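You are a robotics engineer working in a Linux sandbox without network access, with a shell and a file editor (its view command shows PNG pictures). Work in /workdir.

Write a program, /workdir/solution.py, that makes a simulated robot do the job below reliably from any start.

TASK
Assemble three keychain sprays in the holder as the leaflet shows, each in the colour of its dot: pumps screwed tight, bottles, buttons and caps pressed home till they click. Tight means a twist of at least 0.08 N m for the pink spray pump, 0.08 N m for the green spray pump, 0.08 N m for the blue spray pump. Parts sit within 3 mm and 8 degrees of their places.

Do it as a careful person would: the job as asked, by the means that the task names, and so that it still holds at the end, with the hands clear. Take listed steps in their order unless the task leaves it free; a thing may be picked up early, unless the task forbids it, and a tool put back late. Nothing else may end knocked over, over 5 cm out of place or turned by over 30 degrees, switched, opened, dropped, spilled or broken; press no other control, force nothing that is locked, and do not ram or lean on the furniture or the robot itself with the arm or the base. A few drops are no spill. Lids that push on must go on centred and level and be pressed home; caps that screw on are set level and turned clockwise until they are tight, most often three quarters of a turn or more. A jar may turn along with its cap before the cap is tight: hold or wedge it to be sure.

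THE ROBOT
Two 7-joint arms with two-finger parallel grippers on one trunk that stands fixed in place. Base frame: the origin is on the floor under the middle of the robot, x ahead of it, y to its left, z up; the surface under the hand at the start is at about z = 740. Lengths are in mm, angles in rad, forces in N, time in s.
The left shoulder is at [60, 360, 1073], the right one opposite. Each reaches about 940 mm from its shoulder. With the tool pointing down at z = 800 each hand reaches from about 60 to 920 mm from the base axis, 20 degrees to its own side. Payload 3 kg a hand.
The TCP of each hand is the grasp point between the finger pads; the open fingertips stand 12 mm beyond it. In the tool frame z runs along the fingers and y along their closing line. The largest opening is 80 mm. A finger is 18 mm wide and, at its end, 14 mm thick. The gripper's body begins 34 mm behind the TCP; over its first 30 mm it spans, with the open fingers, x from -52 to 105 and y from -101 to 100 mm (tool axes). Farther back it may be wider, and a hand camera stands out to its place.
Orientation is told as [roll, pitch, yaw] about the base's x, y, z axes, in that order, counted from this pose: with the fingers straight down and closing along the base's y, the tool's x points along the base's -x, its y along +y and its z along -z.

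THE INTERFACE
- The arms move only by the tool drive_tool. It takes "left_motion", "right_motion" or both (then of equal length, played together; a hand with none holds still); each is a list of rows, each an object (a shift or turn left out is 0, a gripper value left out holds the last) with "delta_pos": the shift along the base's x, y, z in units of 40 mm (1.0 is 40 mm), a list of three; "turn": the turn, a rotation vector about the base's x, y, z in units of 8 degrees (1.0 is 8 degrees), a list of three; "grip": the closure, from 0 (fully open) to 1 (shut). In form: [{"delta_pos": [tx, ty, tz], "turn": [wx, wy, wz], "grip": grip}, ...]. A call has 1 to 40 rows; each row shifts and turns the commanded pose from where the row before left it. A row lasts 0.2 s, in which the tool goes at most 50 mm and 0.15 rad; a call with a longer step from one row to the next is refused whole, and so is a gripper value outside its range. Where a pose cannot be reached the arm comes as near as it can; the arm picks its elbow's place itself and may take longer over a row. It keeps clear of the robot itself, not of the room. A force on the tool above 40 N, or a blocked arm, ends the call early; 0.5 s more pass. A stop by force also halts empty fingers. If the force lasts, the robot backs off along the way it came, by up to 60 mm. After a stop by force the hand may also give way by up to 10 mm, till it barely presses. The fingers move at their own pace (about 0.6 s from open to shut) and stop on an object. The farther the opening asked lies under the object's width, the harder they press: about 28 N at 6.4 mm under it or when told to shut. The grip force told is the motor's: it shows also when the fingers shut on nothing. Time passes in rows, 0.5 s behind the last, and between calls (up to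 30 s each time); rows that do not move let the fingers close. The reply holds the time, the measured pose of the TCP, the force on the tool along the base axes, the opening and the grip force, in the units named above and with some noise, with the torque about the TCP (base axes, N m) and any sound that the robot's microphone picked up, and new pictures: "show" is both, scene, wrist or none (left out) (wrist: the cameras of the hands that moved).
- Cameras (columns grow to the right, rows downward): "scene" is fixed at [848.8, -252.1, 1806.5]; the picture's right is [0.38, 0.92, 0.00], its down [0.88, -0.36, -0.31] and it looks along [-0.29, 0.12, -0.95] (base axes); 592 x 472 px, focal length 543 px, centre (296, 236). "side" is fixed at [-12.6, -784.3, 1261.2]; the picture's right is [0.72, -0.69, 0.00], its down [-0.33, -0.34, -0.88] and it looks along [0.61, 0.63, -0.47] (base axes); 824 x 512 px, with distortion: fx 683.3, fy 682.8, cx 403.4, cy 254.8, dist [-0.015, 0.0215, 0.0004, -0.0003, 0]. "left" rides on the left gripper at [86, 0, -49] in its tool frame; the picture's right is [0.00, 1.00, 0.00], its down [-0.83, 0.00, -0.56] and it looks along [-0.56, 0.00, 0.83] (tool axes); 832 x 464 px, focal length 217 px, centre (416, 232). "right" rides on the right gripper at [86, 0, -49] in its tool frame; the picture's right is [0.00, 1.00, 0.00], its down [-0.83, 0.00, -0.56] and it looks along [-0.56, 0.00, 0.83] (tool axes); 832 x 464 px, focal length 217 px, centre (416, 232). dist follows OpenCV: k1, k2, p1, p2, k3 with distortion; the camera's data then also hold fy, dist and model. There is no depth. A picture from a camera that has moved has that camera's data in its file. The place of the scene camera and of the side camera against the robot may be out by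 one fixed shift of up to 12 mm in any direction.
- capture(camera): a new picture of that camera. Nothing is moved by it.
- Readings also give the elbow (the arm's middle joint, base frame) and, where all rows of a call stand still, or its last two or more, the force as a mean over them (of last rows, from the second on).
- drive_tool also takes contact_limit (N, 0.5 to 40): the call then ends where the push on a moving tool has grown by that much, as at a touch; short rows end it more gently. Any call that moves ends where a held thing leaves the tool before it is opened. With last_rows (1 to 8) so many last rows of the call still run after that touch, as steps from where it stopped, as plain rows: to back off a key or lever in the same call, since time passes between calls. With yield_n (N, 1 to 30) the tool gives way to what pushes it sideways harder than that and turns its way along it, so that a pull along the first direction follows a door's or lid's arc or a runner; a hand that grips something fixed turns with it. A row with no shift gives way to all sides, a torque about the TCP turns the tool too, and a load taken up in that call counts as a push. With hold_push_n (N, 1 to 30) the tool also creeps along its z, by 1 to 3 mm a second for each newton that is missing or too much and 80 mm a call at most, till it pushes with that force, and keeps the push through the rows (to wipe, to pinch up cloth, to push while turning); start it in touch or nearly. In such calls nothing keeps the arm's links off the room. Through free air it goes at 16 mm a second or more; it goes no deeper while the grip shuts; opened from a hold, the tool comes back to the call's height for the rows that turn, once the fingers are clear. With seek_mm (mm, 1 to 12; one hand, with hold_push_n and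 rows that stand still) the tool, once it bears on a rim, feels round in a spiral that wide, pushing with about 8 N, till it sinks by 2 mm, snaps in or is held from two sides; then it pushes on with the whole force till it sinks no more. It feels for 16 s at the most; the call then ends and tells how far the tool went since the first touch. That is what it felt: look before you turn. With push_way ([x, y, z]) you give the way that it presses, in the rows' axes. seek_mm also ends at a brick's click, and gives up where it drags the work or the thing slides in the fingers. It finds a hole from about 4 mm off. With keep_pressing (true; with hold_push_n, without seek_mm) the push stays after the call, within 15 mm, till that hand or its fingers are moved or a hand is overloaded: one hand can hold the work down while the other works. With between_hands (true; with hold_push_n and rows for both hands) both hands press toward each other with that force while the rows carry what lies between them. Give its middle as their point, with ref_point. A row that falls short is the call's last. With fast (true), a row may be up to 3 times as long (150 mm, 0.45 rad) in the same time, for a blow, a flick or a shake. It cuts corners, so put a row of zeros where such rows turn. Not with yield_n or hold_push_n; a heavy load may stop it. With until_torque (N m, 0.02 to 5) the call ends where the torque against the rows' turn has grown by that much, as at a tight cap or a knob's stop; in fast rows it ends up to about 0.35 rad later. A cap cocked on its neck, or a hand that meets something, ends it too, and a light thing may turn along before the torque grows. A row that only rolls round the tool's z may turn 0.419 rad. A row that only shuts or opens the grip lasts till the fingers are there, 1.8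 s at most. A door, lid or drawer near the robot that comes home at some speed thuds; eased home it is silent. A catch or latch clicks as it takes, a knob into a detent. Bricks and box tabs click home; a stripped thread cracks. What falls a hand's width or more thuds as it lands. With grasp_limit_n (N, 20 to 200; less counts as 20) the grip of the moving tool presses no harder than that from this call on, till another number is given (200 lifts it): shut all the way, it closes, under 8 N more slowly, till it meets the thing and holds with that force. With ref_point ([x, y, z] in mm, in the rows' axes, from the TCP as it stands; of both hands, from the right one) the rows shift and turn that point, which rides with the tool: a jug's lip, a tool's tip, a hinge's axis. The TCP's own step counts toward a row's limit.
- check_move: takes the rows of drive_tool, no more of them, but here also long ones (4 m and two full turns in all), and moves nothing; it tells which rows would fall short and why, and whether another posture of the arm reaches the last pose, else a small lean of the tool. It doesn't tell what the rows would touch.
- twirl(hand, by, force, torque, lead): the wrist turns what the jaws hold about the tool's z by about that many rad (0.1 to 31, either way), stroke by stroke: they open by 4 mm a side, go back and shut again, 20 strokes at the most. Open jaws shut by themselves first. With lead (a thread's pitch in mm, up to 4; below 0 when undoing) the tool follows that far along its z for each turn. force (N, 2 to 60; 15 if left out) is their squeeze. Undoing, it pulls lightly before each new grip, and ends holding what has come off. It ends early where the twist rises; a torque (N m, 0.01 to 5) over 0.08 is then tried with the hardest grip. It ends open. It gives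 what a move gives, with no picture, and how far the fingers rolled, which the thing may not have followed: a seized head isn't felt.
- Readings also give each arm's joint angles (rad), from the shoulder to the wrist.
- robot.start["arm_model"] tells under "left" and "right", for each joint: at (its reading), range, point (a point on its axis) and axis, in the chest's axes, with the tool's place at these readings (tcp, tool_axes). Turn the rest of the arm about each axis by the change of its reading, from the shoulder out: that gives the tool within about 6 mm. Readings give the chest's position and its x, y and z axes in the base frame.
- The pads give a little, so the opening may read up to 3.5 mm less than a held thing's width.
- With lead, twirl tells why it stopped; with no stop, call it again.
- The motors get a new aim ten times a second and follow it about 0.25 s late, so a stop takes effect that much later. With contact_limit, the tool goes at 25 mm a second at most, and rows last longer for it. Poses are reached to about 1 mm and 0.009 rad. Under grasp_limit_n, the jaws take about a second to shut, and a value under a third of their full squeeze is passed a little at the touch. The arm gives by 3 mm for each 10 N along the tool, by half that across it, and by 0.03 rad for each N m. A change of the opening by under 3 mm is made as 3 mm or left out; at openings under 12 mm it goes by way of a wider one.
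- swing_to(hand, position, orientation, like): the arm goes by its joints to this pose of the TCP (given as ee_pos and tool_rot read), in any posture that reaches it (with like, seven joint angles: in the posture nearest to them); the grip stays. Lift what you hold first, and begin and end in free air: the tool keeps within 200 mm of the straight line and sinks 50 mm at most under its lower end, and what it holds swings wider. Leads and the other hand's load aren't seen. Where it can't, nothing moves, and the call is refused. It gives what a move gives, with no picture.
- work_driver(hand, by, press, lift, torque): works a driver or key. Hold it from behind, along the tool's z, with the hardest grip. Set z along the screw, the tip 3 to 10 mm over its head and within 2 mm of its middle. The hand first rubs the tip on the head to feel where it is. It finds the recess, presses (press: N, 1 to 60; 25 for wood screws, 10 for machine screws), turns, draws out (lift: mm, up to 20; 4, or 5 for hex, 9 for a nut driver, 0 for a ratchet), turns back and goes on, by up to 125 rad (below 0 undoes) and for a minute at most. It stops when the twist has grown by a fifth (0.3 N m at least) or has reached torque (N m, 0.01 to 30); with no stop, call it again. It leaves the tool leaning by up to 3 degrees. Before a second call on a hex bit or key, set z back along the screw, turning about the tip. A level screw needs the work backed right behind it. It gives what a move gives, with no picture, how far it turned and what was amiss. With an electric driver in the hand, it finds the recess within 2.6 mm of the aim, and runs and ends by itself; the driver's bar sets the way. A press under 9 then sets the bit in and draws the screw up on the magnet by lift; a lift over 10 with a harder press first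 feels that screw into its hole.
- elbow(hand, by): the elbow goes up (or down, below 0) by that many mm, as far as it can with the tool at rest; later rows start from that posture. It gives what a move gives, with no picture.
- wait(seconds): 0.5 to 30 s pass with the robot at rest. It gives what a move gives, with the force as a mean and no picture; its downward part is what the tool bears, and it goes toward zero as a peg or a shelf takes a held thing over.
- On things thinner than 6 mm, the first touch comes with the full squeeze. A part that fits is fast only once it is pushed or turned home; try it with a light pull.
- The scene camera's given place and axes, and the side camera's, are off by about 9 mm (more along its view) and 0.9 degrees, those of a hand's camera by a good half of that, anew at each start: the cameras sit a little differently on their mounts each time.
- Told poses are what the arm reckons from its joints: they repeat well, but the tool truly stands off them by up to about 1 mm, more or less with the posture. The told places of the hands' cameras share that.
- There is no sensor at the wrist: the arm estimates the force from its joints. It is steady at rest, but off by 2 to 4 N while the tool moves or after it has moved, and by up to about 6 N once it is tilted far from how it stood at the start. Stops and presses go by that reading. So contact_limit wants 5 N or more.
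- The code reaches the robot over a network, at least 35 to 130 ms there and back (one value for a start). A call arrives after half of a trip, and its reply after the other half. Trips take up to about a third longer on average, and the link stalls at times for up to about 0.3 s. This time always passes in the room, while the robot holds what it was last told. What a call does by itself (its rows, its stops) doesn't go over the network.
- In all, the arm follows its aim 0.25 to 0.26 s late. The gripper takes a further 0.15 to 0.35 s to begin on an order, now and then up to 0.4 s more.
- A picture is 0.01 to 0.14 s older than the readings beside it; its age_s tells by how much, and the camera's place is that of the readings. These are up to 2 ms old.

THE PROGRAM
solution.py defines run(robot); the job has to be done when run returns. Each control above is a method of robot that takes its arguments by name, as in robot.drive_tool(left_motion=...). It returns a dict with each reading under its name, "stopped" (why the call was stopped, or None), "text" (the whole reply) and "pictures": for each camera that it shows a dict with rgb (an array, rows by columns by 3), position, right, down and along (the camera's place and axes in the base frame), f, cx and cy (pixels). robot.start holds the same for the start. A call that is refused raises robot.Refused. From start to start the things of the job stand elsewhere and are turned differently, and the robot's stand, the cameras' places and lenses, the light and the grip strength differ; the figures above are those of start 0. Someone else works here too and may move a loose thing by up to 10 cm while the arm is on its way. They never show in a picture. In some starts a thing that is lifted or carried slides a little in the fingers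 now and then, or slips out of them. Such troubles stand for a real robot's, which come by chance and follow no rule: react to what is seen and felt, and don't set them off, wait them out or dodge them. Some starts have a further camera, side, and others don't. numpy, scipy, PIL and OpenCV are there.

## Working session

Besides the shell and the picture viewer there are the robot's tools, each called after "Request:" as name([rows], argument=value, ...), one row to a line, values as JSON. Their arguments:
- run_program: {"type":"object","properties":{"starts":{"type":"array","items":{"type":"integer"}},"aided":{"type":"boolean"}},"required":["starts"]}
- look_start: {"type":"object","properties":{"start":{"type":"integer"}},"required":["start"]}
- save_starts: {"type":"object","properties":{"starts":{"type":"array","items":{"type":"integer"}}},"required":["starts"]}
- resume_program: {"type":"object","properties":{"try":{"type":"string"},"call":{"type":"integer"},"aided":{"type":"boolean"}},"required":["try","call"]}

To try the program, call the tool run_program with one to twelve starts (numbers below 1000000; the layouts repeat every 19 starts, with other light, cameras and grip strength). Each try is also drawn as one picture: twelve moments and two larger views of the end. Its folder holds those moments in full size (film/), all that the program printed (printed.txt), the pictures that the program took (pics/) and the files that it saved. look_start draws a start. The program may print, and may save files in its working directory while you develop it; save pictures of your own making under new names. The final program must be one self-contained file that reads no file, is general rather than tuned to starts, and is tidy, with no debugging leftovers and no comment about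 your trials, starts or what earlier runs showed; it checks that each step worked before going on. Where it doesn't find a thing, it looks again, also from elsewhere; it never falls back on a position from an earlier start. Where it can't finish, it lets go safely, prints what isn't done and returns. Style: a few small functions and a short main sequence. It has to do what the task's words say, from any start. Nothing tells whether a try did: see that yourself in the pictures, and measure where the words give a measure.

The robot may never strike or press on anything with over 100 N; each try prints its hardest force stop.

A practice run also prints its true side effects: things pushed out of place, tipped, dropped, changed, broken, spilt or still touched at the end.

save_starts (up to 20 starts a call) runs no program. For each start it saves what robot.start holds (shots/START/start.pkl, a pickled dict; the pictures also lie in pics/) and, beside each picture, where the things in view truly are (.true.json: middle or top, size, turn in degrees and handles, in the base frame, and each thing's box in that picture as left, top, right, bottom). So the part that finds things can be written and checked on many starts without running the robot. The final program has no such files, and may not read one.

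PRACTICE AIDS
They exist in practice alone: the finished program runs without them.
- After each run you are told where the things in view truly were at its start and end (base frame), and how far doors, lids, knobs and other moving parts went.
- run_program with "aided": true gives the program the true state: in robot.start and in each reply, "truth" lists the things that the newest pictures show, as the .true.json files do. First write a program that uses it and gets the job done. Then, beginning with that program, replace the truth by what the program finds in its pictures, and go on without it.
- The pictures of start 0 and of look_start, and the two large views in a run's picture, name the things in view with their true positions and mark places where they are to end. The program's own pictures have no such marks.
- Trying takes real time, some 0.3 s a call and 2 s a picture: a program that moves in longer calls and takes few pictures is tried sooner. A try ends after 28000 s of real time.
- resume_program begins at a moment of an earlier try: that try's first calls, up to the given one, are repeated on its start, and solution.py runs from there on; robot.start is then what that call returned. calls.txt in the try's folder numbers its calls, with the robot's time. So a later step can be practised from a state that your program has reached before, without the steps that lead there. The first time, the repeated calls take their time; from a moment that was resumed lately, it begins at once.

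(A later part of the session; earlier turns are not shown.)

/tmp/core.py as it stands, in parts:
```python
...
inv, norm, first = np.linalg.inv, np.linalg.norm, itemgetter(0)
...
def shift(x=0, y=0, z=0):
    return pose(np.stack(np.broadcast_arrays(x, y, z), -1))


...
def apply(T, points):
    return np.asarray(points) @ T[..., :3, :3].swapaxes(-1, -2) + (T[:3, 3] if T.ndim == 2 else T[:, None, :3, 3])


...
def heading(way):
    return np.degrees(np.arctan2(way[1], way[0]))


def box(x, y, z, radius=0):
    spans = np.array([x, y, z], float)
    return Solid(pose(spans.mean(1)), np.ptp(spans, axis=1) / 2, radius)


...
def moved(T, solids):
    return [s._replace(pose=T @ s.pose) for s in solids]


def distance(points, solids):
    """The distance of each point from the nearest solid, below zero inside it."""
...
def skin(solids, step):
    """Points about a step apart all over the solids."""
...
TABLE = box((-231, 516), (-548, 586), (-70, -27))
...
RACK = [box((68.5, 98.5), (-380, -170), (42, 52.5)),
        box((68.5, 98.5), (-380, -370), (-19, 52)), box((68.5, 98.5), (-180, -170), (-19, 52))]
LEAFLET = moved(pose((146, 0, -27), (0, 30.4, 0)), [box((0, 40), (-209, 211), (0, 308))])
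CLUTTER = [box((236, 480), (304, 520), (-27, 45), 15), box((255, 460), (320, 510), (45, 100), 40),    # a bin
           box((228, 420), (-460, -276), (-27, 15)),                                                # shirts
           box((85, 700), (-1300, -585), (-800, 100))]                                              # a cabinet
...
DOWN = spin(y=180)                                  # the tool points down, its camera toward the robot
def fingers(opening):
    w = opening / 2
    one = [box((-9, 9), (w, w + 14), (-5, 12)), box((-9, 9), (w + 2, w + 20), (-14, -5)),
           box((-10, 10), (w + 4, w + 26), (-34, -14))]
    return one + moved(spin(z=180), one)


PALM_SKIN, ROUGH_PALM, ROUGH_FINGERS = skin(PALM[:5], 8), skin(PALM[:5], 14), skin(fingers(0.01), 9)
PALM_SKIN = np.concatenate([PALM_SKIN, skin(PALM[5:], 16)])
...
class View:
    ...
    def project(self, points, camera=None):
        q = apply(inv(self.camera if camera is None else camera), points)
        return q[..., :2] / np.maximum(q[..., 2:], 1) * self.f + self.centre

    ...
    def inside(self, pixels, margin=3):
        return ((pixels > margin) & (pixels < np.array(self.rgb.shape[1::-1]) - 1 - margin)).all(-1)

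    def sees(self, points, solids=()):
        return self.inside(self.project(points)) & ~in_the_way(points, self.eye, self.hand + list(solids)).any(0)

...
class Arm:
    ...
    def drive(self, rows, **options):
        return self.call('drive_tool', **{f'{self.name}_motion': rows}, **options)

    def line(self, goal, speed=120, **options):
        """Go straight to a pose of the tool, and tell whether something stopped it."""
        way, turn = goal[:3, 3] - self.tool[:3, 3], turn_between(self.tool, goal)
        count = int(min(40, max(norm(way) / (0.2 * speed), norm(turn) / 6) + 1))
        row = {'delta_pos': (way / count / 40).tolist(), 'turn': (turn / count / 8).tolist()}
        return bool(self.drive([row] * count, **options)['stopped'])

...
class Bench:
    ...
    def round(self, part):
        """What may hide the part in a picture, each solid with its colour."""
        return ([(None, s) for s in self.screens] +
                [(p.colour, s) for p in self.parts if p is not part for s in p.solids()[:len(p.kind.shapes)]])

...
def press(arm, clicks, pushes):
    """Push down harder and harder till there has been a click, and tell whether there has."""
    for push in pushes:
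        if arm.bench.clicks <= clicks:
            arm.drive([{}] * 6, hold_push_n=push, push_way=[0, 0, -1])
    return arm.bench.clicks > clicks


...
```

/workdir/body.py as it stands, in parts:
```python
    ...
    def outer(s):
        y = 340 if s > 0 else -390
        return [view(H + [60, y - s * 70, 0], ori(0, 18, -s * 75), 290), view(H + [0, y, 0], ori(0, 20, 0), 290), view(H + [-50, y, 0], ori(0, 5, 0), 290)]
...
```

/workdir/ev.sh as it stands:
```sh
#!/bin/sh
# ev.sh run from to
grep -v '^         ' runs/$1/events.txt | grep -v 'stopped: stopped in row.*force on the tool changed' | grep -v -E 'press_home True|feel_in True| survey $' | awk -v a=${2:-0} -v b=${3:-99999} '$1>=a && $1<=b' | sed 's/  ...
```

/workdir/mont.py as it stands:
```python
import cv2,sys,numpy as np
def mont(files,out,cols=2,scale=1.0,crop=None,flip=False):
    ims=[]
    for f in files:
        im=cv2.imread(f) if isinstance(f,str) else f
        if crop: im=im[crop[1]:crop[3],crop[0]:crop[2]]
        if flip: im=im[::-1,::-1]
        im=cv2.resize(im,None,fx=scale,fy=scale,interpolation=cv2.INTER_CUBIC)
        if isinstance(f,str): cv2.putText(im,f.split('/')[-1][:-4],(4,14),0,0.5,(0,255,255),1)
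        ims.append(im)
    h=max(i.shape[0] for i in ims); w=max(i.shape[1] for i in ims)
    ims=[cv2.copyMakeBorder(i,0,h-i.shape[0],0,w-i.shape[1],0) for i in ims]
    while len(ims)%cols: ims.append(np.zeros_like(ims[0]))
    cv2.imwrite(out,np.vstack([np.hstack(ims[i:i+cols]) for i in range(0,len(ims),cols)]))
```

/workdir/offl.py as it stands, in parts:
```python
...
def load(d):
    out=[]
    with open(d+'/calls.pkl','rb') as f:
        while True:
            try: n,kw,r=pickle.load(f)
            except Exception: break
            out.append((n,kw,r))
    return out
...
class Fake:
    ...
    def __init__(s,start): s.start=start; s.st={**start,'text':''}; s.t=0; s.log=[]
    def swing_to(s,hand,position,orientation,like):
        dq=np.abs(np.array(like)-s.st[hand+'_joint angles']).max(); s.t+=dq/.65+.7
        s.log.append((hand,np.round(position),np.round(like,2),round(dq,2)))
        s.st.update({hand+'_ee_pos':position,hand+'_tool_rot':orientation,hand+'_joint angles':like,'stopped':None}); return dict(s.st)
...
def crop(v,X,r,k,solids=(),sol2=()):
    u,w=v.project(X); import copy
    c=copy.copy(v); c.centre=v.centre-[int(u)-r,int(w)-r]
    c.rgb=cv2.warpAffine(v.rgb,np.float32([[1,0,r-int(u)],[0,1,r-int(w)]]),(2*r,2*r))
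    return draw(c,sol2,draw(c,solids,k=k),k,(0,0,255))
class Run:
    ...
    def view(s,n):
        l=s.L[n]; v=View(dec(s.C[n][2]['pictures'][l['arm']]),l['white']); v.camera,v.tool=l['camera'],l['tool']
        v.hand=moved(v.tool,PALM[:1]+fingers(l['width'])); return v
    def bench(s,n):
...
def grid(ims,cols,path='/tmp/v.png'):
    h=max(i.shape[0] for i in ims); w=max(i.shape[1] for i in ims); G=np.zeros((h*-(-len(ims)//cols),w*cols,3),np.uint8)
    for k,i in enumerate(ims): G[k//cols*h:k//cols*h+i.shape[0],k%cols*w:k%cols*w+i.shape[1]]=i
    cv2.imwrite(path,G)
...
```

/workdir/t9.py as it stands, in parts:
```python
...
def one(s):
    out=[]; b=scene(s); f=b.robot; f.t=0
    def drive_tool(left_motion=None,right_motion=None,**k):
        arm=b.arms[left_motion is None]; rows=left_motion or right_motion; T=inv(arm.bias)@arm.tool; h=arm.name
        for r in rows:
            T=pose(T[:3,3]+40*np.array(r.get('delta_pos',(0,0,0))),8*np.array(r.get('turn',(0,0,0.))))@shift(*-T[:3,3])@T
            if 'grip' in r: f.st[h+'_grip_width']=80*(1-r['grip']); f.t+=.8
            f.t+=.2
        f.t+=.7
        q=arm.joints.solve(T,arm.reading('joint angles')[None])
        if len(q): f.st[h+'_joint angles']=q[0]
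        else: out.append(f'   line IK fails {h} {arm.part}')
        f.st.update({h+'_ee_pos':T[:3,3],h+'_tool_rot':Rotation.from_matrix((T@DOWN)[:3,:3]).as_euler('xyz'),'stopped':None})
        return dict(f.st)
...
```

```bash
cd /workdir; export OMP_NUM_THREADS=1 OPENBLAS_NUM_THREADS=1; cat > cl.py <<'E'
from offl import *
C=load('runs/'+sys.argv[1])
for i in range(int(sys.argv[2]),int(sys.argv[3])+1):
    n,kw,r=C[i]
    h=kw.get('hand') or kw.get('camera') or ('left' if 'left_motion' in kw else 'right')
    if n=='capture': print(i,'capture',h); continue
    s=f"{i} {n[:5]} {h[0]}"
    if n=='swing_to': s+=f" to {np.round(kw['position'])} {np.degrees(kw['orientation']).round()}"
    elif n=='drive_tool':
        m=kw[h+'_motion']; s+=f" {len(m)}r "+(f"grip {80*(1-m[0]['grip']):.0f}" if 'grip' in m[0] else str((np.array(m[0].get('delta_pos',(0,0,0)))*40*len(m)).round(1)))+' '+' '.join(f'{k[:7]}={v}' for k,v in kw.items() if 'motion' not in k and k!='push_way')
    if 'refused' in r: print(s,'REF'); continue
    s+=f" -> {np.round(r[h+'_ee_pos'],1)} {np.degrees(r[h+'_tool_rot']).round()} F{np.round(r[h+'_contact_force'])} w{r[h+'_grip_width']:.1f}"
    if len(sys.argv)>4:
        t=[t for t in r.get('truth',[]) if all(w in t['name'] for w in sys.argv[4].split())]
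        if t: s+=f" T{np.int_(t[0]['centre'])} t{t[0].get('tilt')} y{t[0].get('yaw')}"
    s+=' STOP'*bool(r['stopped'])+' '.join(l for l in r['text'].split('\n') if 'heard' in l)
    print(' '.join(s.split()).replace('. ',' ').replace('.]',']').replace('[ ','['))
E
./ev.sh 013_start19 30 137; python cl.py 013_start19 126 139 "green button"; python - <<'E'
from offl import *
C=load('runs/013_start19'); print(C[136][2]['text'][:700]); print(C[138][2]['stopped'])
E
```

```text
 39 68 inspect green pump left share 0.73 err [0.8 1.3 0.1] tilt 90/90 
 47 81 take green pump left move cost 1.9 w 25.2 
 51 88 lower green pump over -0.1 F [-1.0 -0.7 3.1] 
 53 90 set_down left 
 62 106 inspect blue pump right share 0.81 err [2.9 2.3 0.1] tilt 90/90 
 68 116 TROUBLE the fingers missed the blue pump
 109 186 inspect blue pump right share 0.78 err [1.8 2.0 1.1] tilt 90/87 
 117 198 take blue pump right move cost 2.6 w 1.4 
 123 208 lower blue pump over -0.9 F [-0.5 -1.4 4.2] 
 125 210 set_down right 
 134 223 inspect green button right share 0.64 err [-1.1 1.1 0.6] tilt 90/90 yaw -128/178.0 
 136 227 stopped: stopped (right hand): the force on the tool passed its limit at 40 N (
 136 230 TROUBLE the right arm was stopped on its way
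 137 230 stopped: stopped in row 6 (right hand): the force on the tool passed its limit 
126 drive r 1r grip 80 -> [571.2 -299.9 806.1] [-4 -8 24] F[2 -1 2] w79.9 T[716 -453 746] t90 y178.0
127 swing r to [715 -451 877] [-0 -0 80] -> [715.3 -450.9 877.1] [0 -0 80] F[1 -1 1] w79.9 T[716 -453 746] t90 y178.0
128 swing r to [716 -451 794] [0 -0 80] -> [715.5 -450.7 794.6] [-0 0 80] F[1 -1 1] w79.9 T[716 -453 746] t90 y178.0
129 capture right
130 swing r to [715 -451 877] [-0 -0 80] -> [715.4 -450.2 876.5] [-0 0 80] F[1 -1 0] w79.9 T[716 -453 746] t90 y178.0
131 swing r to [727 -470 877] [-0 -0 10] -> [726.8 -469.3 877.2] [0 -0 10] F[1 -1 1] w79.9 T[716 -453 746] t90 y178.0
132 swing r to [738 -490 877] [0 0 -60] -> [737.6 -489.3 876.9] [-0 -0 -60] F[-0 -2 2] w79.9 T[716 -453 746] t90 y178.0
133 swing r to [738 -490 794] [0 -0 -60] -> [738 -489.7 793.3] [0 0 -60] F[1 -2 1] w79.9 T[716 -453 746] t90 y178.0
134 capture right
135 drive r 1r grip 25 -> [737.8 -489.9 793.5] [0 0 -60] F[1 -2 1] w25.2 T[716 -453 746] t90 y178.0
136 swing r to [722 -489 783] [16 -1 16] -> [724 -486.7 783.3] [13 2 6] F[0 0 0] w25.2 T[716 -453 746] t90 y178.0 STOP
137 drive r 6r [3.1 -13.5 58.4] -> [725.9 -485.9 827.3] [14 2 7] F[0 0 0] w25.2 T[716 -453 746] t90 y178.0 STOP
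138 swing r to [585 -556 983] [7 1 3] -> [721.2 -486.2 833.3] [13 2 7] F[-0 -0 -0] w25.2 T[716 -453 746] t90 y178.0 STOP
139 swing r to [581 -556 985] [7 1 4] -> [711 -487.1 845.7] [13 2 8] F[0 0 0] w25.2 T[716 -453 746] t90 y178.0 STOP
time_s: 229.7
left_ee_pos: [399.9, 376.3, 1039.1]
left_tool_rot: [-0.002, -0.002, 0.0]
left_contact_force: [-1.8, 0.1, -0.5]
left_ft_torque: [-0.05, -0.21, 0.13]
left_grip_width: 79.9
left_gripper_force: 0.1
left_joint angles: [-0.105, -0.627, 0.054, 2.749, 0.04, 1.016, -0.082]
left_elbow: [-58.0, 343.1, 1377.0]
right_ee_pos: [724.0, -486.7, 783.3]
right_tool_rot: [0.232, 0.028, 0.11]
right_contact_force: [0.0, 0.4, 0.2]
right_ft_torque: [-0.14, 0.09, 0.07]
right_grip_width: 25.2
right_gripper_force: 0.0
right_joint angles: [-0.232, 0.838, 0.002, 1.56, 0.274, 0.867, -0.529]
right_elbow: [341.9, -425.9, 1223.1]
chest position: [-0.1, -0.0, 1072.9]
chest axes: [[1.0, 0.0, 0.0], [0.0, 1.0, 0.0]
stopped (right hand): the force on the tool passed its limit at 40 N (the readings are from after the stop); the commanded pose is now the measured one
```

View /workdir/runs/013_start19/film.png

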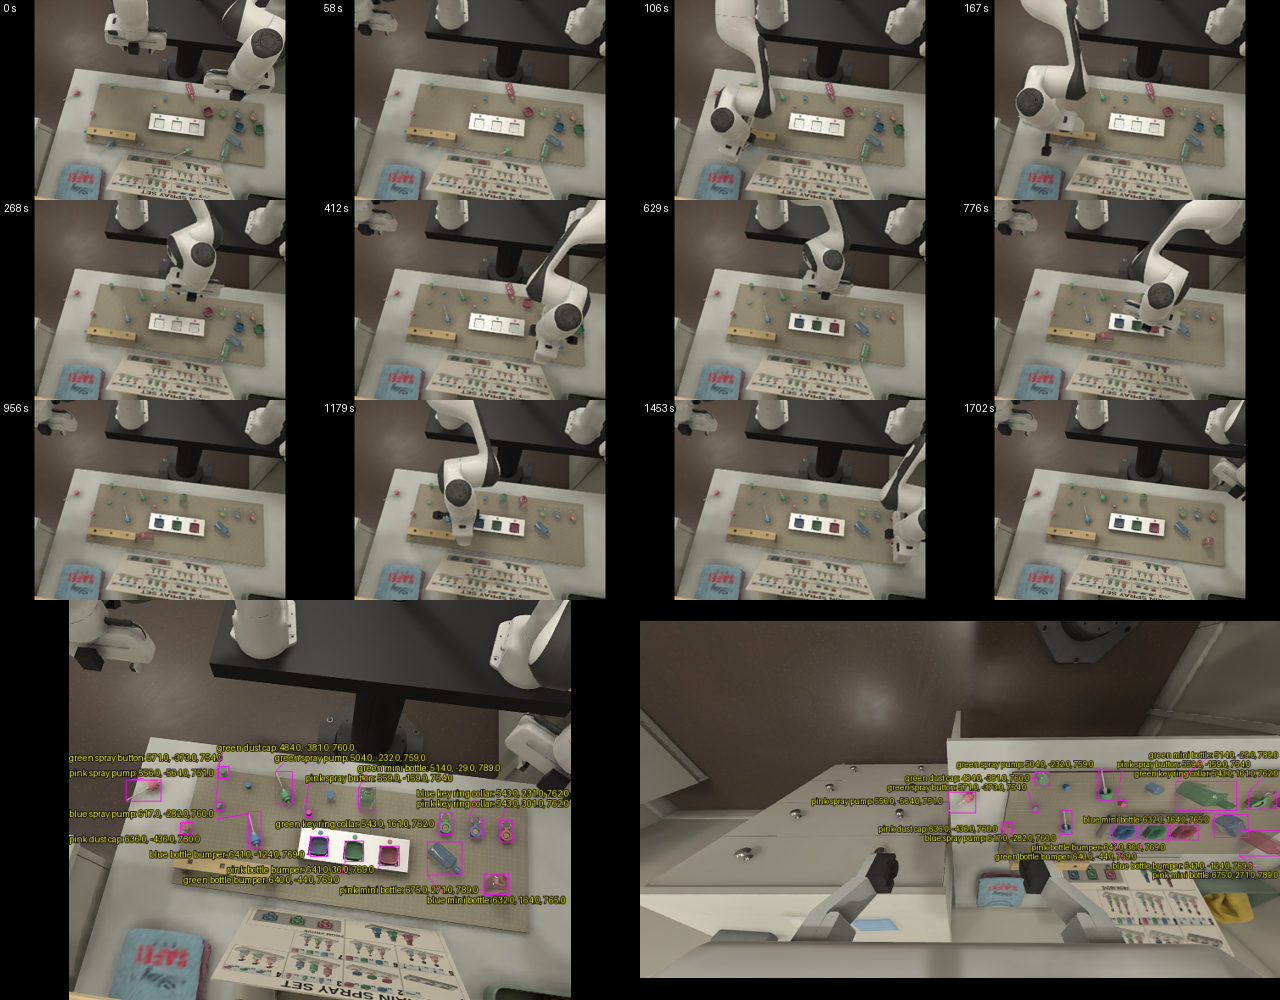

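```bash
cd /workdir; export OMP_NUM_THREADS=1 OPENBLAS_NUM_THREADS=1; python cl.py 013_start19 140 146; ./ev.sh 013_start34 70 86; python cl.py 013_start34 82 88;  python cl.py 013_start31 574 582
```

```text
140 swing r to [574 -554 987] [7 1 4] -> [704.5 -489.4 855.7] [13 2 8] F[-0 -0 2] w25.2 STOP
141 swing r to [568 -554 990] [7 1 4] -> [697.1 -491.5 865.9] [13 2 8] F[1 -2 2] w25.2 STOP
142 swing r to [563 -553 993] [7 1 4] -> [563.3 -553.6 993.5] [7 0 4] F[1 -0 2] w25.2
143 swing r to [400 -564 1041] [0 -0 0] -> [400.2 -563.7 1040.7] [0 -0 0] F[2 0 0] w25.2
144 swing l to [536 196 961] [0 -0 0] -> [536.3 195.6 961.4] [0 0 0] F[-0 -1 0] w79.9
145 capture left
146 swing l to [557 -74 961] [0 -0 0] -> [556.5 -74.1 960.8] [0 0 0] F[-0 0 -0] w79.9
 70 115 take blue bottle left move cost 1.3 w 31.5 
 79 133 lower blue bottle over -1.1 F [-0.4 0.8 -1.0] 
 81 135 set_down left 
 85 144 stopped: stopped (right hand): the force on the tool passed its limit at 40 N (
 85 146 TROUBLE the right arm was stopped on its way
82 swing l to [585 151 978] [-10 4 -145] -> [584.7 151.8 978.5] [-10 4 -145] F[-1 1 -1] w43.5
83 swing l to [400 426 1041] [0 -0 0] -> [400.3 425.8 1040.8] [-0 -0 0] F[-1 -0 -1] w43.5
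84 swing r to [689 -378 1006] [0 0 -1] -> [688.4 -376.9 1006.4] [0 0 -0] F[-0 -1 0] w80.0
85 swing r to [783 -73 802] [0 -0 0] -> [788.1 -112.3 832.2] [-1 1 -1] F[-1 -1 3] w80.0 STOP
86 drive r 5r [0.7 0.7 60 ] -> [788.8 -112.1 892.6] [-0 1 -1] F[0 1 -1] w80.0
87 swing r to [668 -391 1038] [0 0 -0] -> [668.8 -390.2 1038.5] [0 1 -0] F[-1 -1 0] w80.0
88 swing r to [400 -515 1039] [0 -0 0] -> [399.3 -514.5 1039.2] [0 -0 -0] F[1 0 -1] w80.0
574 drive r 1r grip 48 -> [510.9 -100.9 836.7] [0 0 -80] F[-2 0 -0] w47.9
575 swing r to [511 -100 844] [-0 0 0] -> [511.6 -99.7 844.1] [0 -0 0] F[-1 -0 -2] w47.9
576 capture right
577 drive r 1r [-0.3 -0.2 -12.5] -> [511.1 -100 830.9] [0 0 -2] F[-1 0 0] w47.9
578 drive r 7r [0.2 0.1 -32.3] contact=7 -> [511.4 -99.9 798.7] [0 0 -2] F[-1 0 1] w47.9
579 drive r 1r grip 0 -> [511.6 -100.4 799.6] [-0 0 -2] F[-1 -0 2] w31.7 STOP
580 drive r 1r [-0.3 0.5 13 ] -> [511.9 -99.9 812.1] [0 0 -2] F[-1 0 0] w31.7
581 drive r 4r [-0.6 0 50.5] -> [510.4 -100 863.1] [0 0 -2] F[-1 1 -0] w31.7
582 swing r to [593 -5 868] [0 0 -1] -> [593.6 -4.5 867.5] [0 0 -1] F[-0 0 -2] w31.7
```

```bash
cd /workdir; export OMP_NUM_THREADS=1 OPENBLAS_NUM_THREADS=1; cat > t23.py <<'E'
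from offl import *
R=Run('013_start19'); b=R.bench(134); ims=[]
def wire(v,s,im,col):
    T,h,_=s
    P=[np.array(c)*h for c in product((-1,1),repeat=3)]
    for a,c in permutations(P,2):
        if (a!=c).sum()==1:
            X=apply(T,np.linspace(a,c,200)); X=X[apply(inv(v.camera),X)[:,2]>20]
            if len(X)>1: cv2.polylines(im,[np.int32(v.project(X))],False,col,1)
N=[n for n in sorted(R.L) if n<136 and R.L[n]['arm']=='right']
print([(n,R.L[n]['camera'][:3,3].round(),round(heading(R.L[n]['camera'][:3,2]))) for n in N])
for n in (129,134,N[4],N[0]):
    v=R.view(n); im=np.uint8(255*(v.rgb[...,::-1]/255.)**.6).copy()
    for s in moved(b.holder,CLUTTER[2:]+RACK[:1]): wire(v,s,im,(0,255,255))
    ims.append(im)
grid(ims,2)
E
python t23.py
```

```text
[(19, array([ 474., -313.,  996.]), 0), (21, array([493., -45., 996.]), 0), (23, array([603.,  75., 996.]), -65), (27, array([ 803., -293.,  995.]), -180), (29, array([ 744., -472.,  996.]), 85), (31, array([ 573., -233.,  996.]), 65), (59, array([ 854., -329.,  864.]), 179), (62, array([ 742., -418.,  924.]), 79), (65, array([ 886., -436.,  854.]), 136), (92, array([ 489., -352., 1021.]), -1), (94, array([ 508.,  -82., 1021.]), -1), (96, array([ 624.,   43., 1021.]), -66), (100, array([ 835., -334., 1020.]), 179), (102, array([ 764., -520., 1020.]), 84), (104, array([ 592., -279., 1020.]), 64), (107, array([ 852., -331.,  895.]), 179), (109, array([ 740., -422.,  925.]), 79), (112, array([ 893., -439.,  848.]), 139), (129, array([ 698., -542.,  847.]), 79), (134, array([ 692., -407.,  846.]), -61)]
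```

View /tmp/v.png

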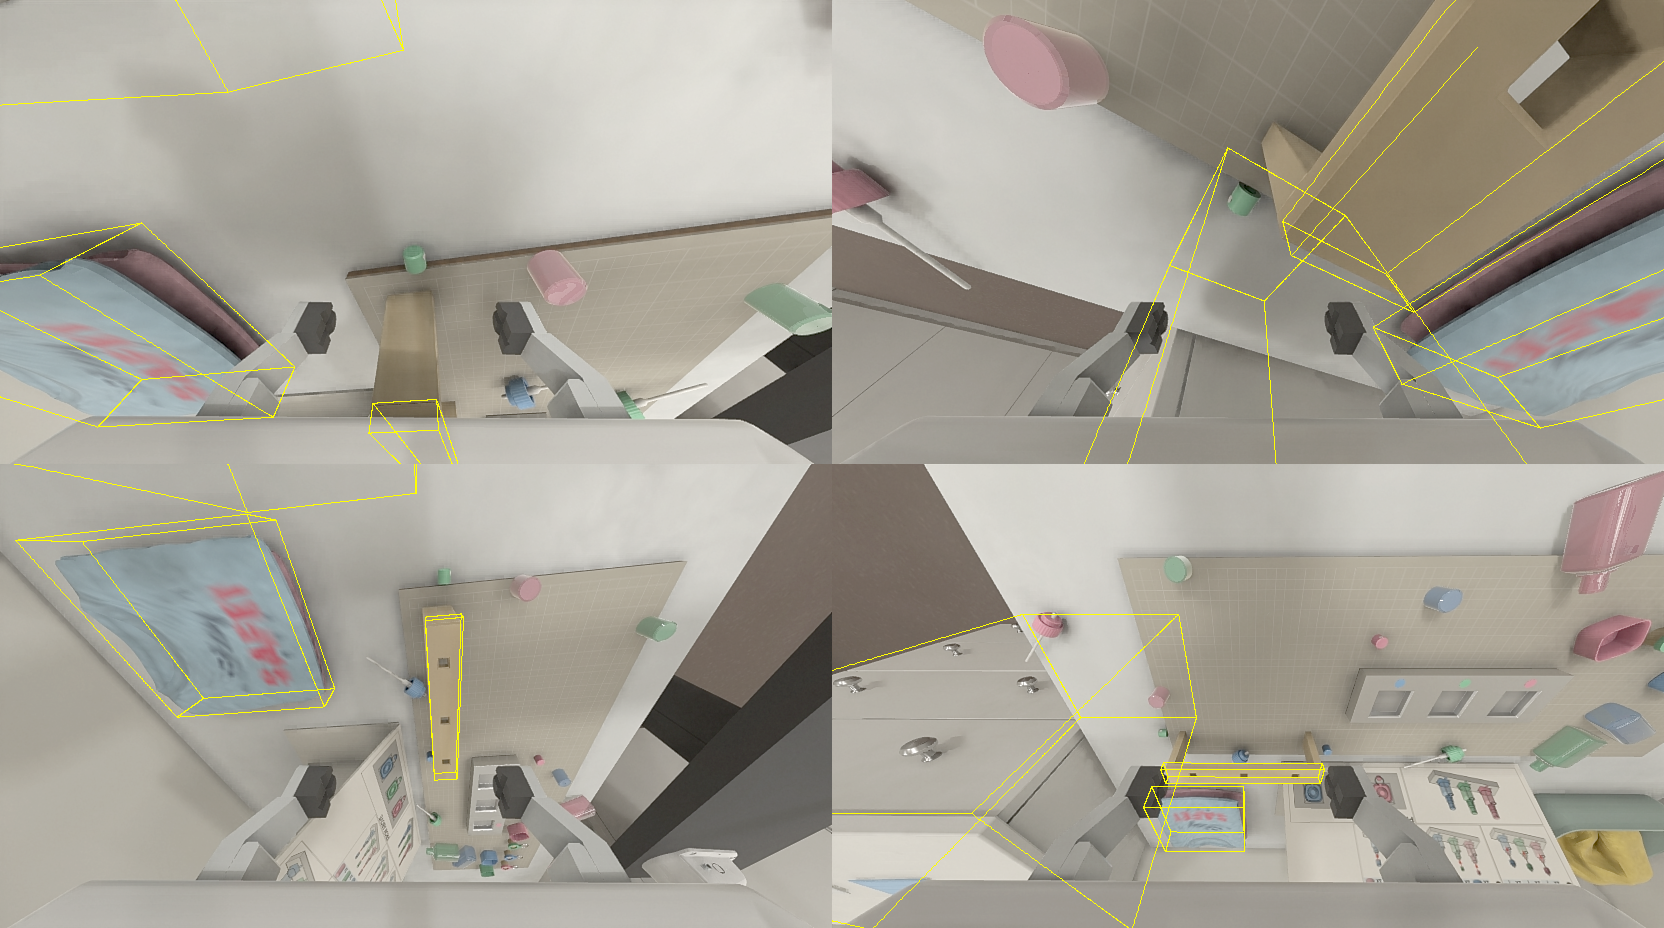

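```bash
cd /workdir; export OMP_NUM_THREADS=1 OPENBLAS_NUM_THREADS=1; cat > t23.py <<'E'
from offl import *
R=Run('013_start19'); b=R.bench(134); ims=[]
print(b.holder[:3,3])
for i in range(136,142):
    r=R.C[i][2]; T=shift(*r['right_ee_pos']); T[:3,:3]=Rotation.from_euler('xyz',r['right_tool_rot']).as_matrix(); T=T@DOWN
    P=apply(T,PALM_SKIN); d=distance(P,moved(b.holder,CLUTTER[3:])); k=d.argmin(); d2=distance(np.r_[P,apply(T,skin(fingers(25),4))],moved(b.holder,RACK)).min()
    print(i,d.min().round(),P[k].round(),'rack',d2.round(), r['right_ft_torque'])
for n in (19,92,134,104):
    v=R.view(n); X=np.array([726,-629,867.]); 
    if not v.inside(v.project(X),-50): print(n,'out'); continue
    v.rgb=np.uint8(255*(v.rgb/255.)**.6)
    im=crop(v,X,100,4); u,w=np.int_(v.project(X)); o=np.array([u-100,w-100])
    for dy,col in ((0,(0,255,255)),(30,(0,0,255))):
      for a in ((1,0,0),(0,-1,0),(0,0,-1)):
        L=v.project(X+(0,dy,0)+np.outer(np.linspace(0,150,30),a)); cv2.polylines(im,[np.int32((L-o)*4)],False,col,1)
    ims.append(im)
grid(ims,2)
E
python t23.py
```

```text
[640.72 -43.92 767.06]
136 18.0 [ 729. -611.  867.] rack 13.0 [-0.14, 0.09, 0.07]
137 28.0 [ 730. -602.  874.] rack 33.0 [-0.19, -0.03, 0.02]
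138 29.0 [ 726. -600.  873.] rack 34.0 [-0.13, -0.02, -0.06]
139 32.0 [ 723. -599.  878.] rack 39.0 [-0.14, -0.04, 0.09]
140 33.0 [ 724. -597.  873.] rack 47.0 [-0.15, -0.02, 0.15]
141 34.0 [ 723. -596.  876.] rack 56.0 [0.08, 0.11, -0.03]
134 out
104 out
```

View /tmp/v.png

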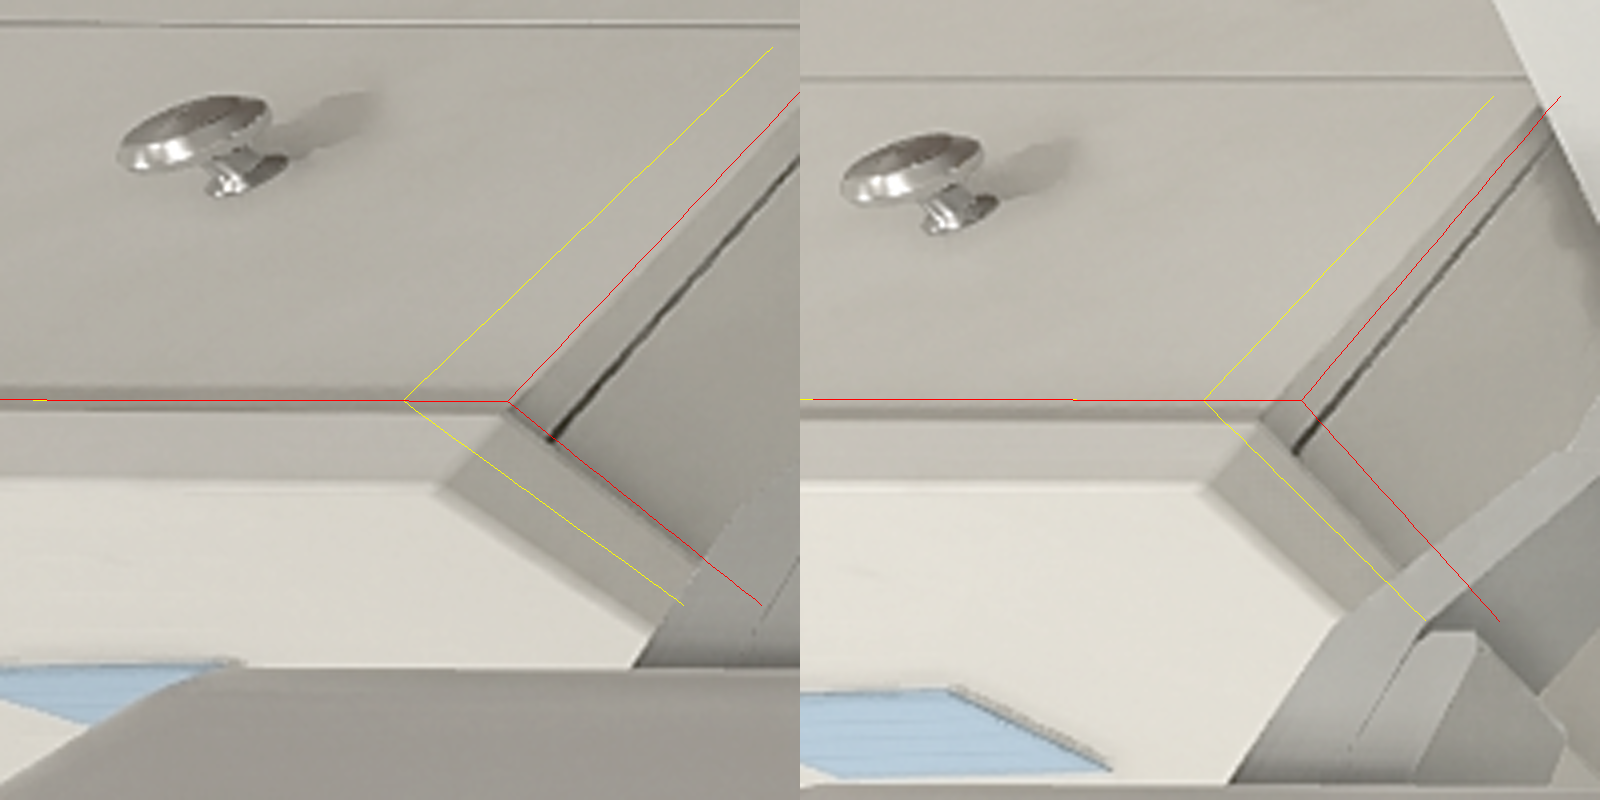

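```bash
cd /workdir; export OMP_NUM_THREADS=1 OPENBLAS_NUM_THREADS=1; cat > t23.py <<'E'
from offl import *
R=Run('013_start19'); b=R.bench(134); ims=[]; X=np.array([726,-610,890.]); seen=[]
for n in sorted(R.L):
    if n<60: continue
    v=R.view(n); e=v.eye
    if norm(e-X)<520 and v.sees(X[None])[0] and apply(inv(v.camera),X)[2]>50 and all(norm(e-s)>30 for s in seen):
        seen.append(e); v.rgb=np.uint8(255*(v.rgb/255.)**.6)
        im=crop(v,X,50,4); u,w=np.int_(v.project(X)); cv2.putText(im,f'{n} o {u-50},{w-50}',(5,20),0,.6,(0,0,255),2); ims.append(im); print(n,e.round())
grid(ims[:8],4)
E
python t23.py
```

```text
92 [ 489. -352. 1021.]
100 [ 835. -334. 1020.]
162 [ 444. -283. 1016.]
269 [ 464. -313. 1001.]
```

View /tmp/v.png

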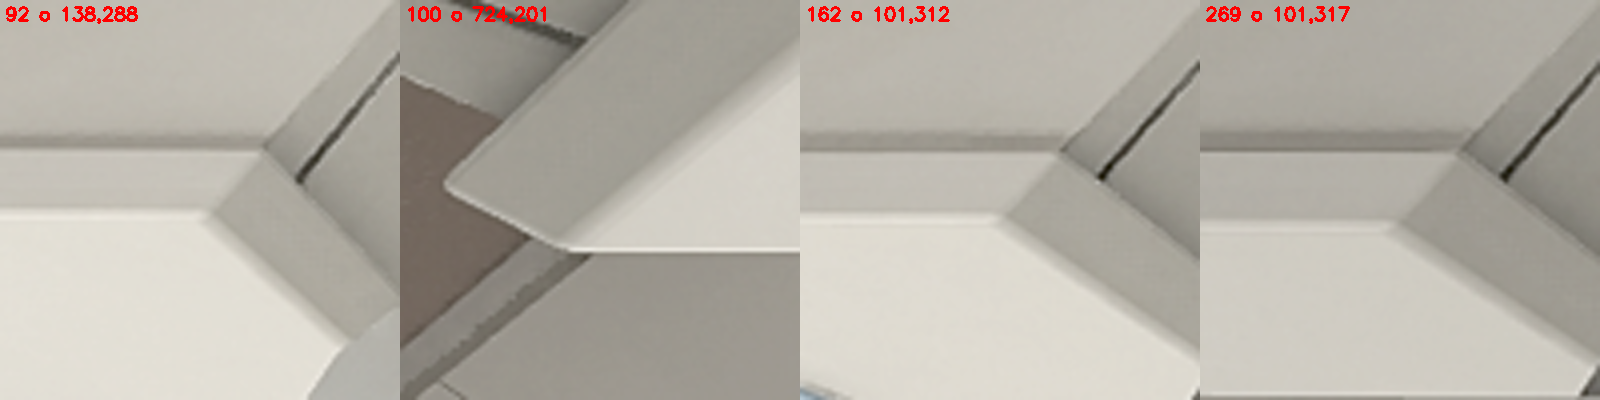

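```bash
cd /workdir; export OMP_NUM_THREADS=1 OPENBLAS_NUM_THREADS=1; cat > t23.py <<'E'
from offl import *
R=Run('013_start19')
obs={92:((138,288),(203,216)),100:((724,201),(168,250)),162:((101,312),(200,220)),269:((101,317),(192,229))}
V={n:R.view(n) for n in obs}
r=least_squares(lambda X:np.ravel([V[n].project(X)-(np.array(o)+(np.array(p)+.5)/4-.5) for n,(o,p) in obs.items()]),[726,-610,890.]); print(r.x,r.fun.round(1), r.x-R.bench(134).holder[:3,3])
E
python t23.py; python - <<'E'
import sys; sys.path.insert(0,'/workdir')
from offl import *
R=Run('013_start19'); b=R.bench(134); ims=[]
def wire(v,s,im,col):
    T,h,_=s
    P=[np.array(c)*h for c in product((-1,1),repeat=3)]
    for a,c in permutations(P,2):
        if (a!=c).sum()==1:
            X=apply(T,np.linspace(a,c,200)); X=X[apply(inv(v.camera),X)[:,2]>20]
            if len(X)>1: cv2.polylines(im,[np.int32(v.project(X))],False,col,1)
N=[n for n in sorted(R.L) if 68<n<92 and R.L[n]['arm']=='left']
for n in (N[0],N[1],N[4],N[5]):
    v=R.view(n); im=np.uint8(255*(v.rgb[...,::-1]/255.)**.6).copy()
    for s in moved(b.holder,CLUTTER[:2]+LEAFLET+[TABLE,box((-400,516),(586,587),(-27,300))]): wire(v,s,im,(0,255,255))
    ims.append(im)
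grid(ims,2)
E
```

```text
[ 719.58 -599.85  897.29] [ 0.4  0.4  0.6  0.8 -0.9 -0.   1.2 -1.3] [  78.86 -555.92  130.23]
```

View /tmp/v.png

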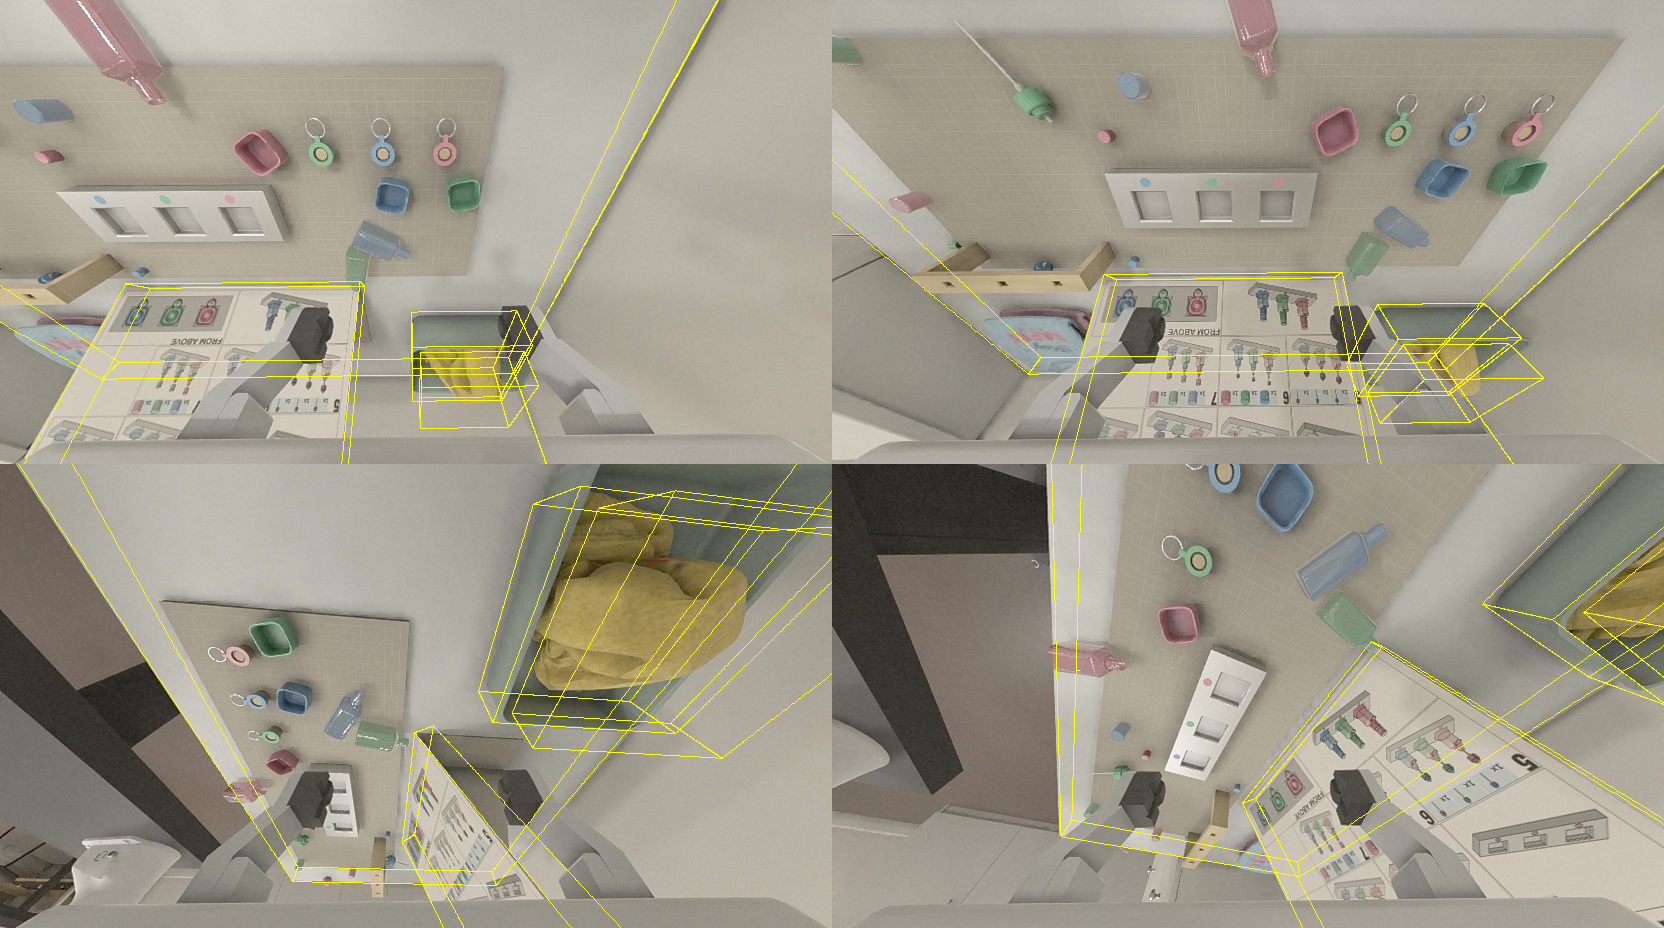

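```bash
cd /workdir; export OMP_NUM_THREADS=1 OPENBLAS_NUM_THREADS=1; for a in "19 440 459" "20 322 343" "20 690 700" "20 1000 1008" "20 1130 1141" "20 1160 1171" "23 440 459"; do set -- $a; echo == $1; ./ev.sh 013_start$1 $2 $3 | grep -v free; done; python cl.py 013_start20 334 344 "pink mini"; python cl.py 013_start23 450 460 "pink mini"
```

```text
== 19
 458 671 heard: thud
== 20
 342 476 heard: thud
== 20
 699 941 heard: thud
== 20
1007 1346 heard: thud
== 20
1140 1518 heard: thud
== 20
1167 1566 take blue bottle left pass cost 2.2 w 31.5 
1170 1570 stopped: stopped (left hand): the held thing left the tool; the commanded pose 
1170 1572 TROUBLE the blue bottle slipped out of the hand
== 23
 458 622 heard: thud, thud
334 swing l to [678 270 962] [0 -0 -85] -> [677.8 269.4 962.5] [-0 -0 -85] F[0 -4 -0] w80.2 T[402 -559 1030] t4 y90.0
335 capture left
336 swing l to [537 37 962] [-0 -0 -65] -> [536.6 37.5 961.9] [-0 0 -65] F[1 -2 0] w80.2 T[401 -559 1030] t4 y90.0
337 capture left
338 swing l to [400 375 1040] [0 -0 0] -> [399.5 375.2 1040 ] [-0 -0 0] F[2 -2 -1] w80.2 T[402 -558 1030] t4 y90.0
339 drive r 1r grip 80 -> [400.1 -563.6 1039.8] [-0 0 -0] F[-0 2 -0] w80.2 T[402 -541 1029] t3 y90.0
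340 swing r to [486 -284 963] [0 -0 -0] -> [486.3 -283.2 962.8] [-0 0 0] F[0 -1 2] w80.2 T[488 -260 951] t1 y90.0
341 capture right
342 swing r to [507 -14 963] [0 -0 -0] -> [506.8 -14.4 962.5] [-0 0 -0] F[-2 0 1] w80.2 T[478 -222 765] t90 y-25.0heard: thud
343 capture right
344 swing r to [567 28 963] [-0 -0 -65] -> [567 27.9 962.7] [0 0 -65] F[-0 -0 1] w80.2 T[478 -222 765] t90 y-25.0
450 swing r to [594 -35 943] [4 -1 95] -> [594.5 -35.3 943.2] [3 -1 95] F[0 -2 1] w80.0 T[616 -32 932] t7 y-175.0
451 swing r to [594 -115 962] [0 -0 180] -> [594.5 -114.2 961.8] [0 0 180] F[0 -1 2] w80.0 T[593 -92 952] t3 y-90.0
452 capture right
453 swing r to [628 -209 962] [0 -0 85] -> [627.8 -208.9 962.1] [0 -0 85] F[-1 -1 3] w80.0 T[650 -209 952] t3 y175.0
454 capture right
455 swing r to [487 24 962] [0 -0 65] -> [487.4 24 962.2] [0 0 65] F[-0 -3 3] w80.0 T[508 16 952] t3 y155.0
456 capture right
457 swing r to [399 -414 1040] [0 -0 0] -> [398.6 -414.4 1040.1] [0 0 0] F[-1 -2 1] w80.0 T[400 -438 874] t3 y90.0
458 swing l to [409 504 821] [0 -0 0] -> [408.4 504.1 820.7] [0 0 -0] F[2 -0 1] w79.7 T[398 -133 41] t0 y87.0heard: thud, thud
459 capture left
460 swing l to [408 505 820] [-0 0 -70] -> [408 504.7 820.7] [-0 0 -70] F[1 1 -2] w79.7 T[398 -133 41] t0 y87.0
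```

```bash
cd /workdir; export OMP_NUM_THREADS=1 OPENBLAS_NUM_THREADS=1; ./ev.sh 013_start20 200 330; python cl.py 013_start20 314 324 "pink mini"; echo;  python cl.py 013_start23 410 424 "pink mini"
```

```text
 203 298 inspect pink bottle left share 0.82 err [-0.1 0.0 0.5] tilt 90/90 
 213 314 take pink bottle left pass cost 2.2 w 31.9 
 221 326 measure_hold pink bottle left share 0.57 d(tool) [1.2 -0.0 -0.9] [-0.0 0.2 -0.0] err [0.1 -1.0 0.6] tilt 45/46 
 229 339 hand_over pink bottle to right w 31.5 
 248 352 TROUBLE the left arm has no free way
 252 358 lower pink bottle over 0.3 F [0.1 -0.4 2.8] 
 254 360 set_down right 
 290 418 inspect pink bottle right share 0.58 err [-0.5 -0.7 1.0] tilt 0/0 
 298 428 take pink bottle right fit cost 0.2 w 31.9 
 315 438 TROUBLE the left arm has no free way
 319 445 lower pink bottle over 0.7 F [1.7 0.5 1.8] 
 321 447 set_down right 
314 swing l to [400 376 1040] [0 -0 0] -> [399.7 375.8 1040.5] [0 -0 0] F[0 -1 -1] w80.2 T[592 36 856] t2 y89.0
315 swing l to [520. 156. 847.] [  0.  -0. -60.] REF
316 swing r to [461 -164 855] [-0 0 0] -> [460.3 -163.7 855.2] [-0 0 0] F[0 0 1] w33.4 T[461 -164 844] t2 y89.0
317 drive r 2r [0.4 0.2 -35.1] -> [461.7 -163.7 820.2] [-0 0 0] F[-1 1 2] w33.4 T[463 -164 810] t2 y89.0
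318 drive r 2r [-1 0.2 -8.1] contact=6 -> [460 -163.5 812.6] [0 -0 0] F[-1 1 -0] w33.4 T[461 -163 801] t1 y89.0
319 drive r 8r [0.7 -0 -14 ] contact=6 -> [460.7 -163.4 800.8] [-0 0 0] F[2 0 2] w33.4 T[462 -164 790] t2 y89.0 STOP
320 drive r 1r grip 45 -> [460.7 -163.5 800.7] [-0 0 0] F[2 1 1] w45.2 T[462 -159 791] t5 y90.0
321 drive r 2r [-0 0.2 45 ] -> [461 -163.4 845.5] [-0 0 0] F[1 -0 0] w45.2 T[462 -159 836] t5 y90.0
322 swing r to [495 -379 947] [-0 -0 0] -> [494.6 -379 947.2] [0 0 0] F[-0 2 1] w45.2 T[496 -374 937] t5 y90.0
323 swing r to [400 -564 1040] [0 -0 0] -> [400.1 -563.8 1040 ] [-0 0 -0] F[-1 -1 1] w45.2 T[401 -559 1030] t5 y90.0
324 swing l to [487 195 962] [0 -0 -0] -> [486.5 195.7 962.4] [0 -0 0] F[0 -1 1] w80.2 T[402 -559 1030] t4 y90.0

410 swing l to [399 525 1040] [0 -0 0] -> [399 525.6 1040.3] [0 -0 0] F[0 -0 -0] w79.7 T[543 185 855] t2 y90.0
411 swing l to [473. 306. 848.] [ -0.  -0. -60.] REF
412 swing l to [398 526 1040] [0 -0 -0] -> [398.3 526.4 1040.5] [0 -0 0] F[0 -0 -0] w79.7 T[543 185 855] t2 y90.0
413 swing l to [473. 306. 848.] [ -0.  -0. -60.] REF
414 swing l to [398 527 1047] [0 -0 0] -> [397.2 526.6 1046.7] [0 -0 0] F[1 0 -2] w79.7 T[543 185 855] t2 y90.0
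415 swing l to [473. 306. 848.] [ -0.  -0. -60.] REF
416 swing l to [400 525 1040] [-0 0 -0] -> [400.1 525.4 1040 ] [0 0 -0] F[1 1 -0] w79.7 T[543 185 855] t2 y90.0
417 swing l to [473. 306. 848.] [ -0.  -0. -60.] REF
418 swing r to [561 -210 877] [0 0 -0] -> [560.7 -210.4 877.4] [0 -0 -0] F[0 -1 2] w33.5 T[562 -211 866] t1 y90.0
419 swing r to [560 -209 853] [0 0 -0] -> [560 -208.8 853.2] [0 -0 -0] F[-1 -2 4] w33.5 T[562 -209 842] t1 y90.0
420 drive r 2r [0.2 -0.7 -34.7] -> [560.4 -210.1 818.9] [0 0 0] F[-1 -2 1] w33.5 T[562 -210 808] t1 y90.0
421 drive r 2r [-0.2 0.6 -8.4] contact=6 -> [560.5 -209.2 810 ] [0 0 -0] F[-1 -2 2] w33.5 T[562 -209 799] t1 y90.0
422 drive r 7r [-0.3 -0.3 -13 ] contact=6 -> [560.9 -209.4 800.9] [0 0 -0] F[-1 -2 4] w33.5 T[562 -210 790] t1 y90.0 STOP
423 drive r 1r grip 46 -> [560.9 -209.4 800.8] [0 0 -0] F[-1 -2 4] w45.3 T[562 -214 791] t5 y90.0
424 drive r 2r [0.1 -0 45 ] -> [559.9 -209.5 845.7] [0 -0 -0] F[1 -2 1] w45.3 T[562 -215 836] t5 y90.0
```

```bash
cd /workdir; export OMP_NUM_THREADS=1 OPENBLAS_NUM_THREADS=1; python cl.py 013_start20 293 301 "pink mini"; python - <<'E'
from offl import *
R=Run('013_start20'); ims=[]
for n in (300,341):
    n=min(k for k in R.L if k>=n); v=R.view(n); ims.append(np.uint8(255*(v.rgb[...,::-1]/255.)**.6))
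R=Run('013_start23')
for n in (450,452):
    n=min(k for k in R.L if k>=n); v=R.view(n); ims.append(np.uint8(255*(v.rgb[...,::-1]/255.)**.6))
grid(ims[:3]+[np.uint8(255*(R.view(454).rgb[...,::-1]/255.)**.6)],2)
E
```

```text
293 capture right
294 drive r 1r [-0.1 0.3 -12.1] -> [459.4 -177.9 832.1] [0 -0 -2] F[0 -1 3] w47.9 T[460 -178 789] t0 y89.0
295 drive r 7r [0.2 -0.2 -32.5] contact=7 -> [460 -177.6 800.1] [-0 0 -2] F[0 0 1] w47.9 T[460 -178 789] t0 y89.0
296 drive r 1r grip 0 -> [460.1 -177.6 800.6] [-0 0 -2] F[0 -0 2] w31.9 T[461 -178 790] t2 y87.0
297 drive r 1r [-0.5 -0.5 13 ] -> [458.7 -178.8 813.6] [-0 0 -2] F[-0 -0 1] w31.9 T[460 -179 803] t2 y87.0
298 drive r 4r [0.9 0.7 50 ] -> [460 -178 863.4] [0 0 -1] F[0 1 0] w31.9 T[461 -178 853] t2 y87.0
299 swing r to [591 36 867] [0 -0 -0] -> [591.3 36.4 866.8] [-0 -0 0] F[0 0 0] w32.7 T[592 36 856] t2 y89.0
300 capture right
301 swing l to [520. 156. 847.] [  0.  -0. -60.] REF
```

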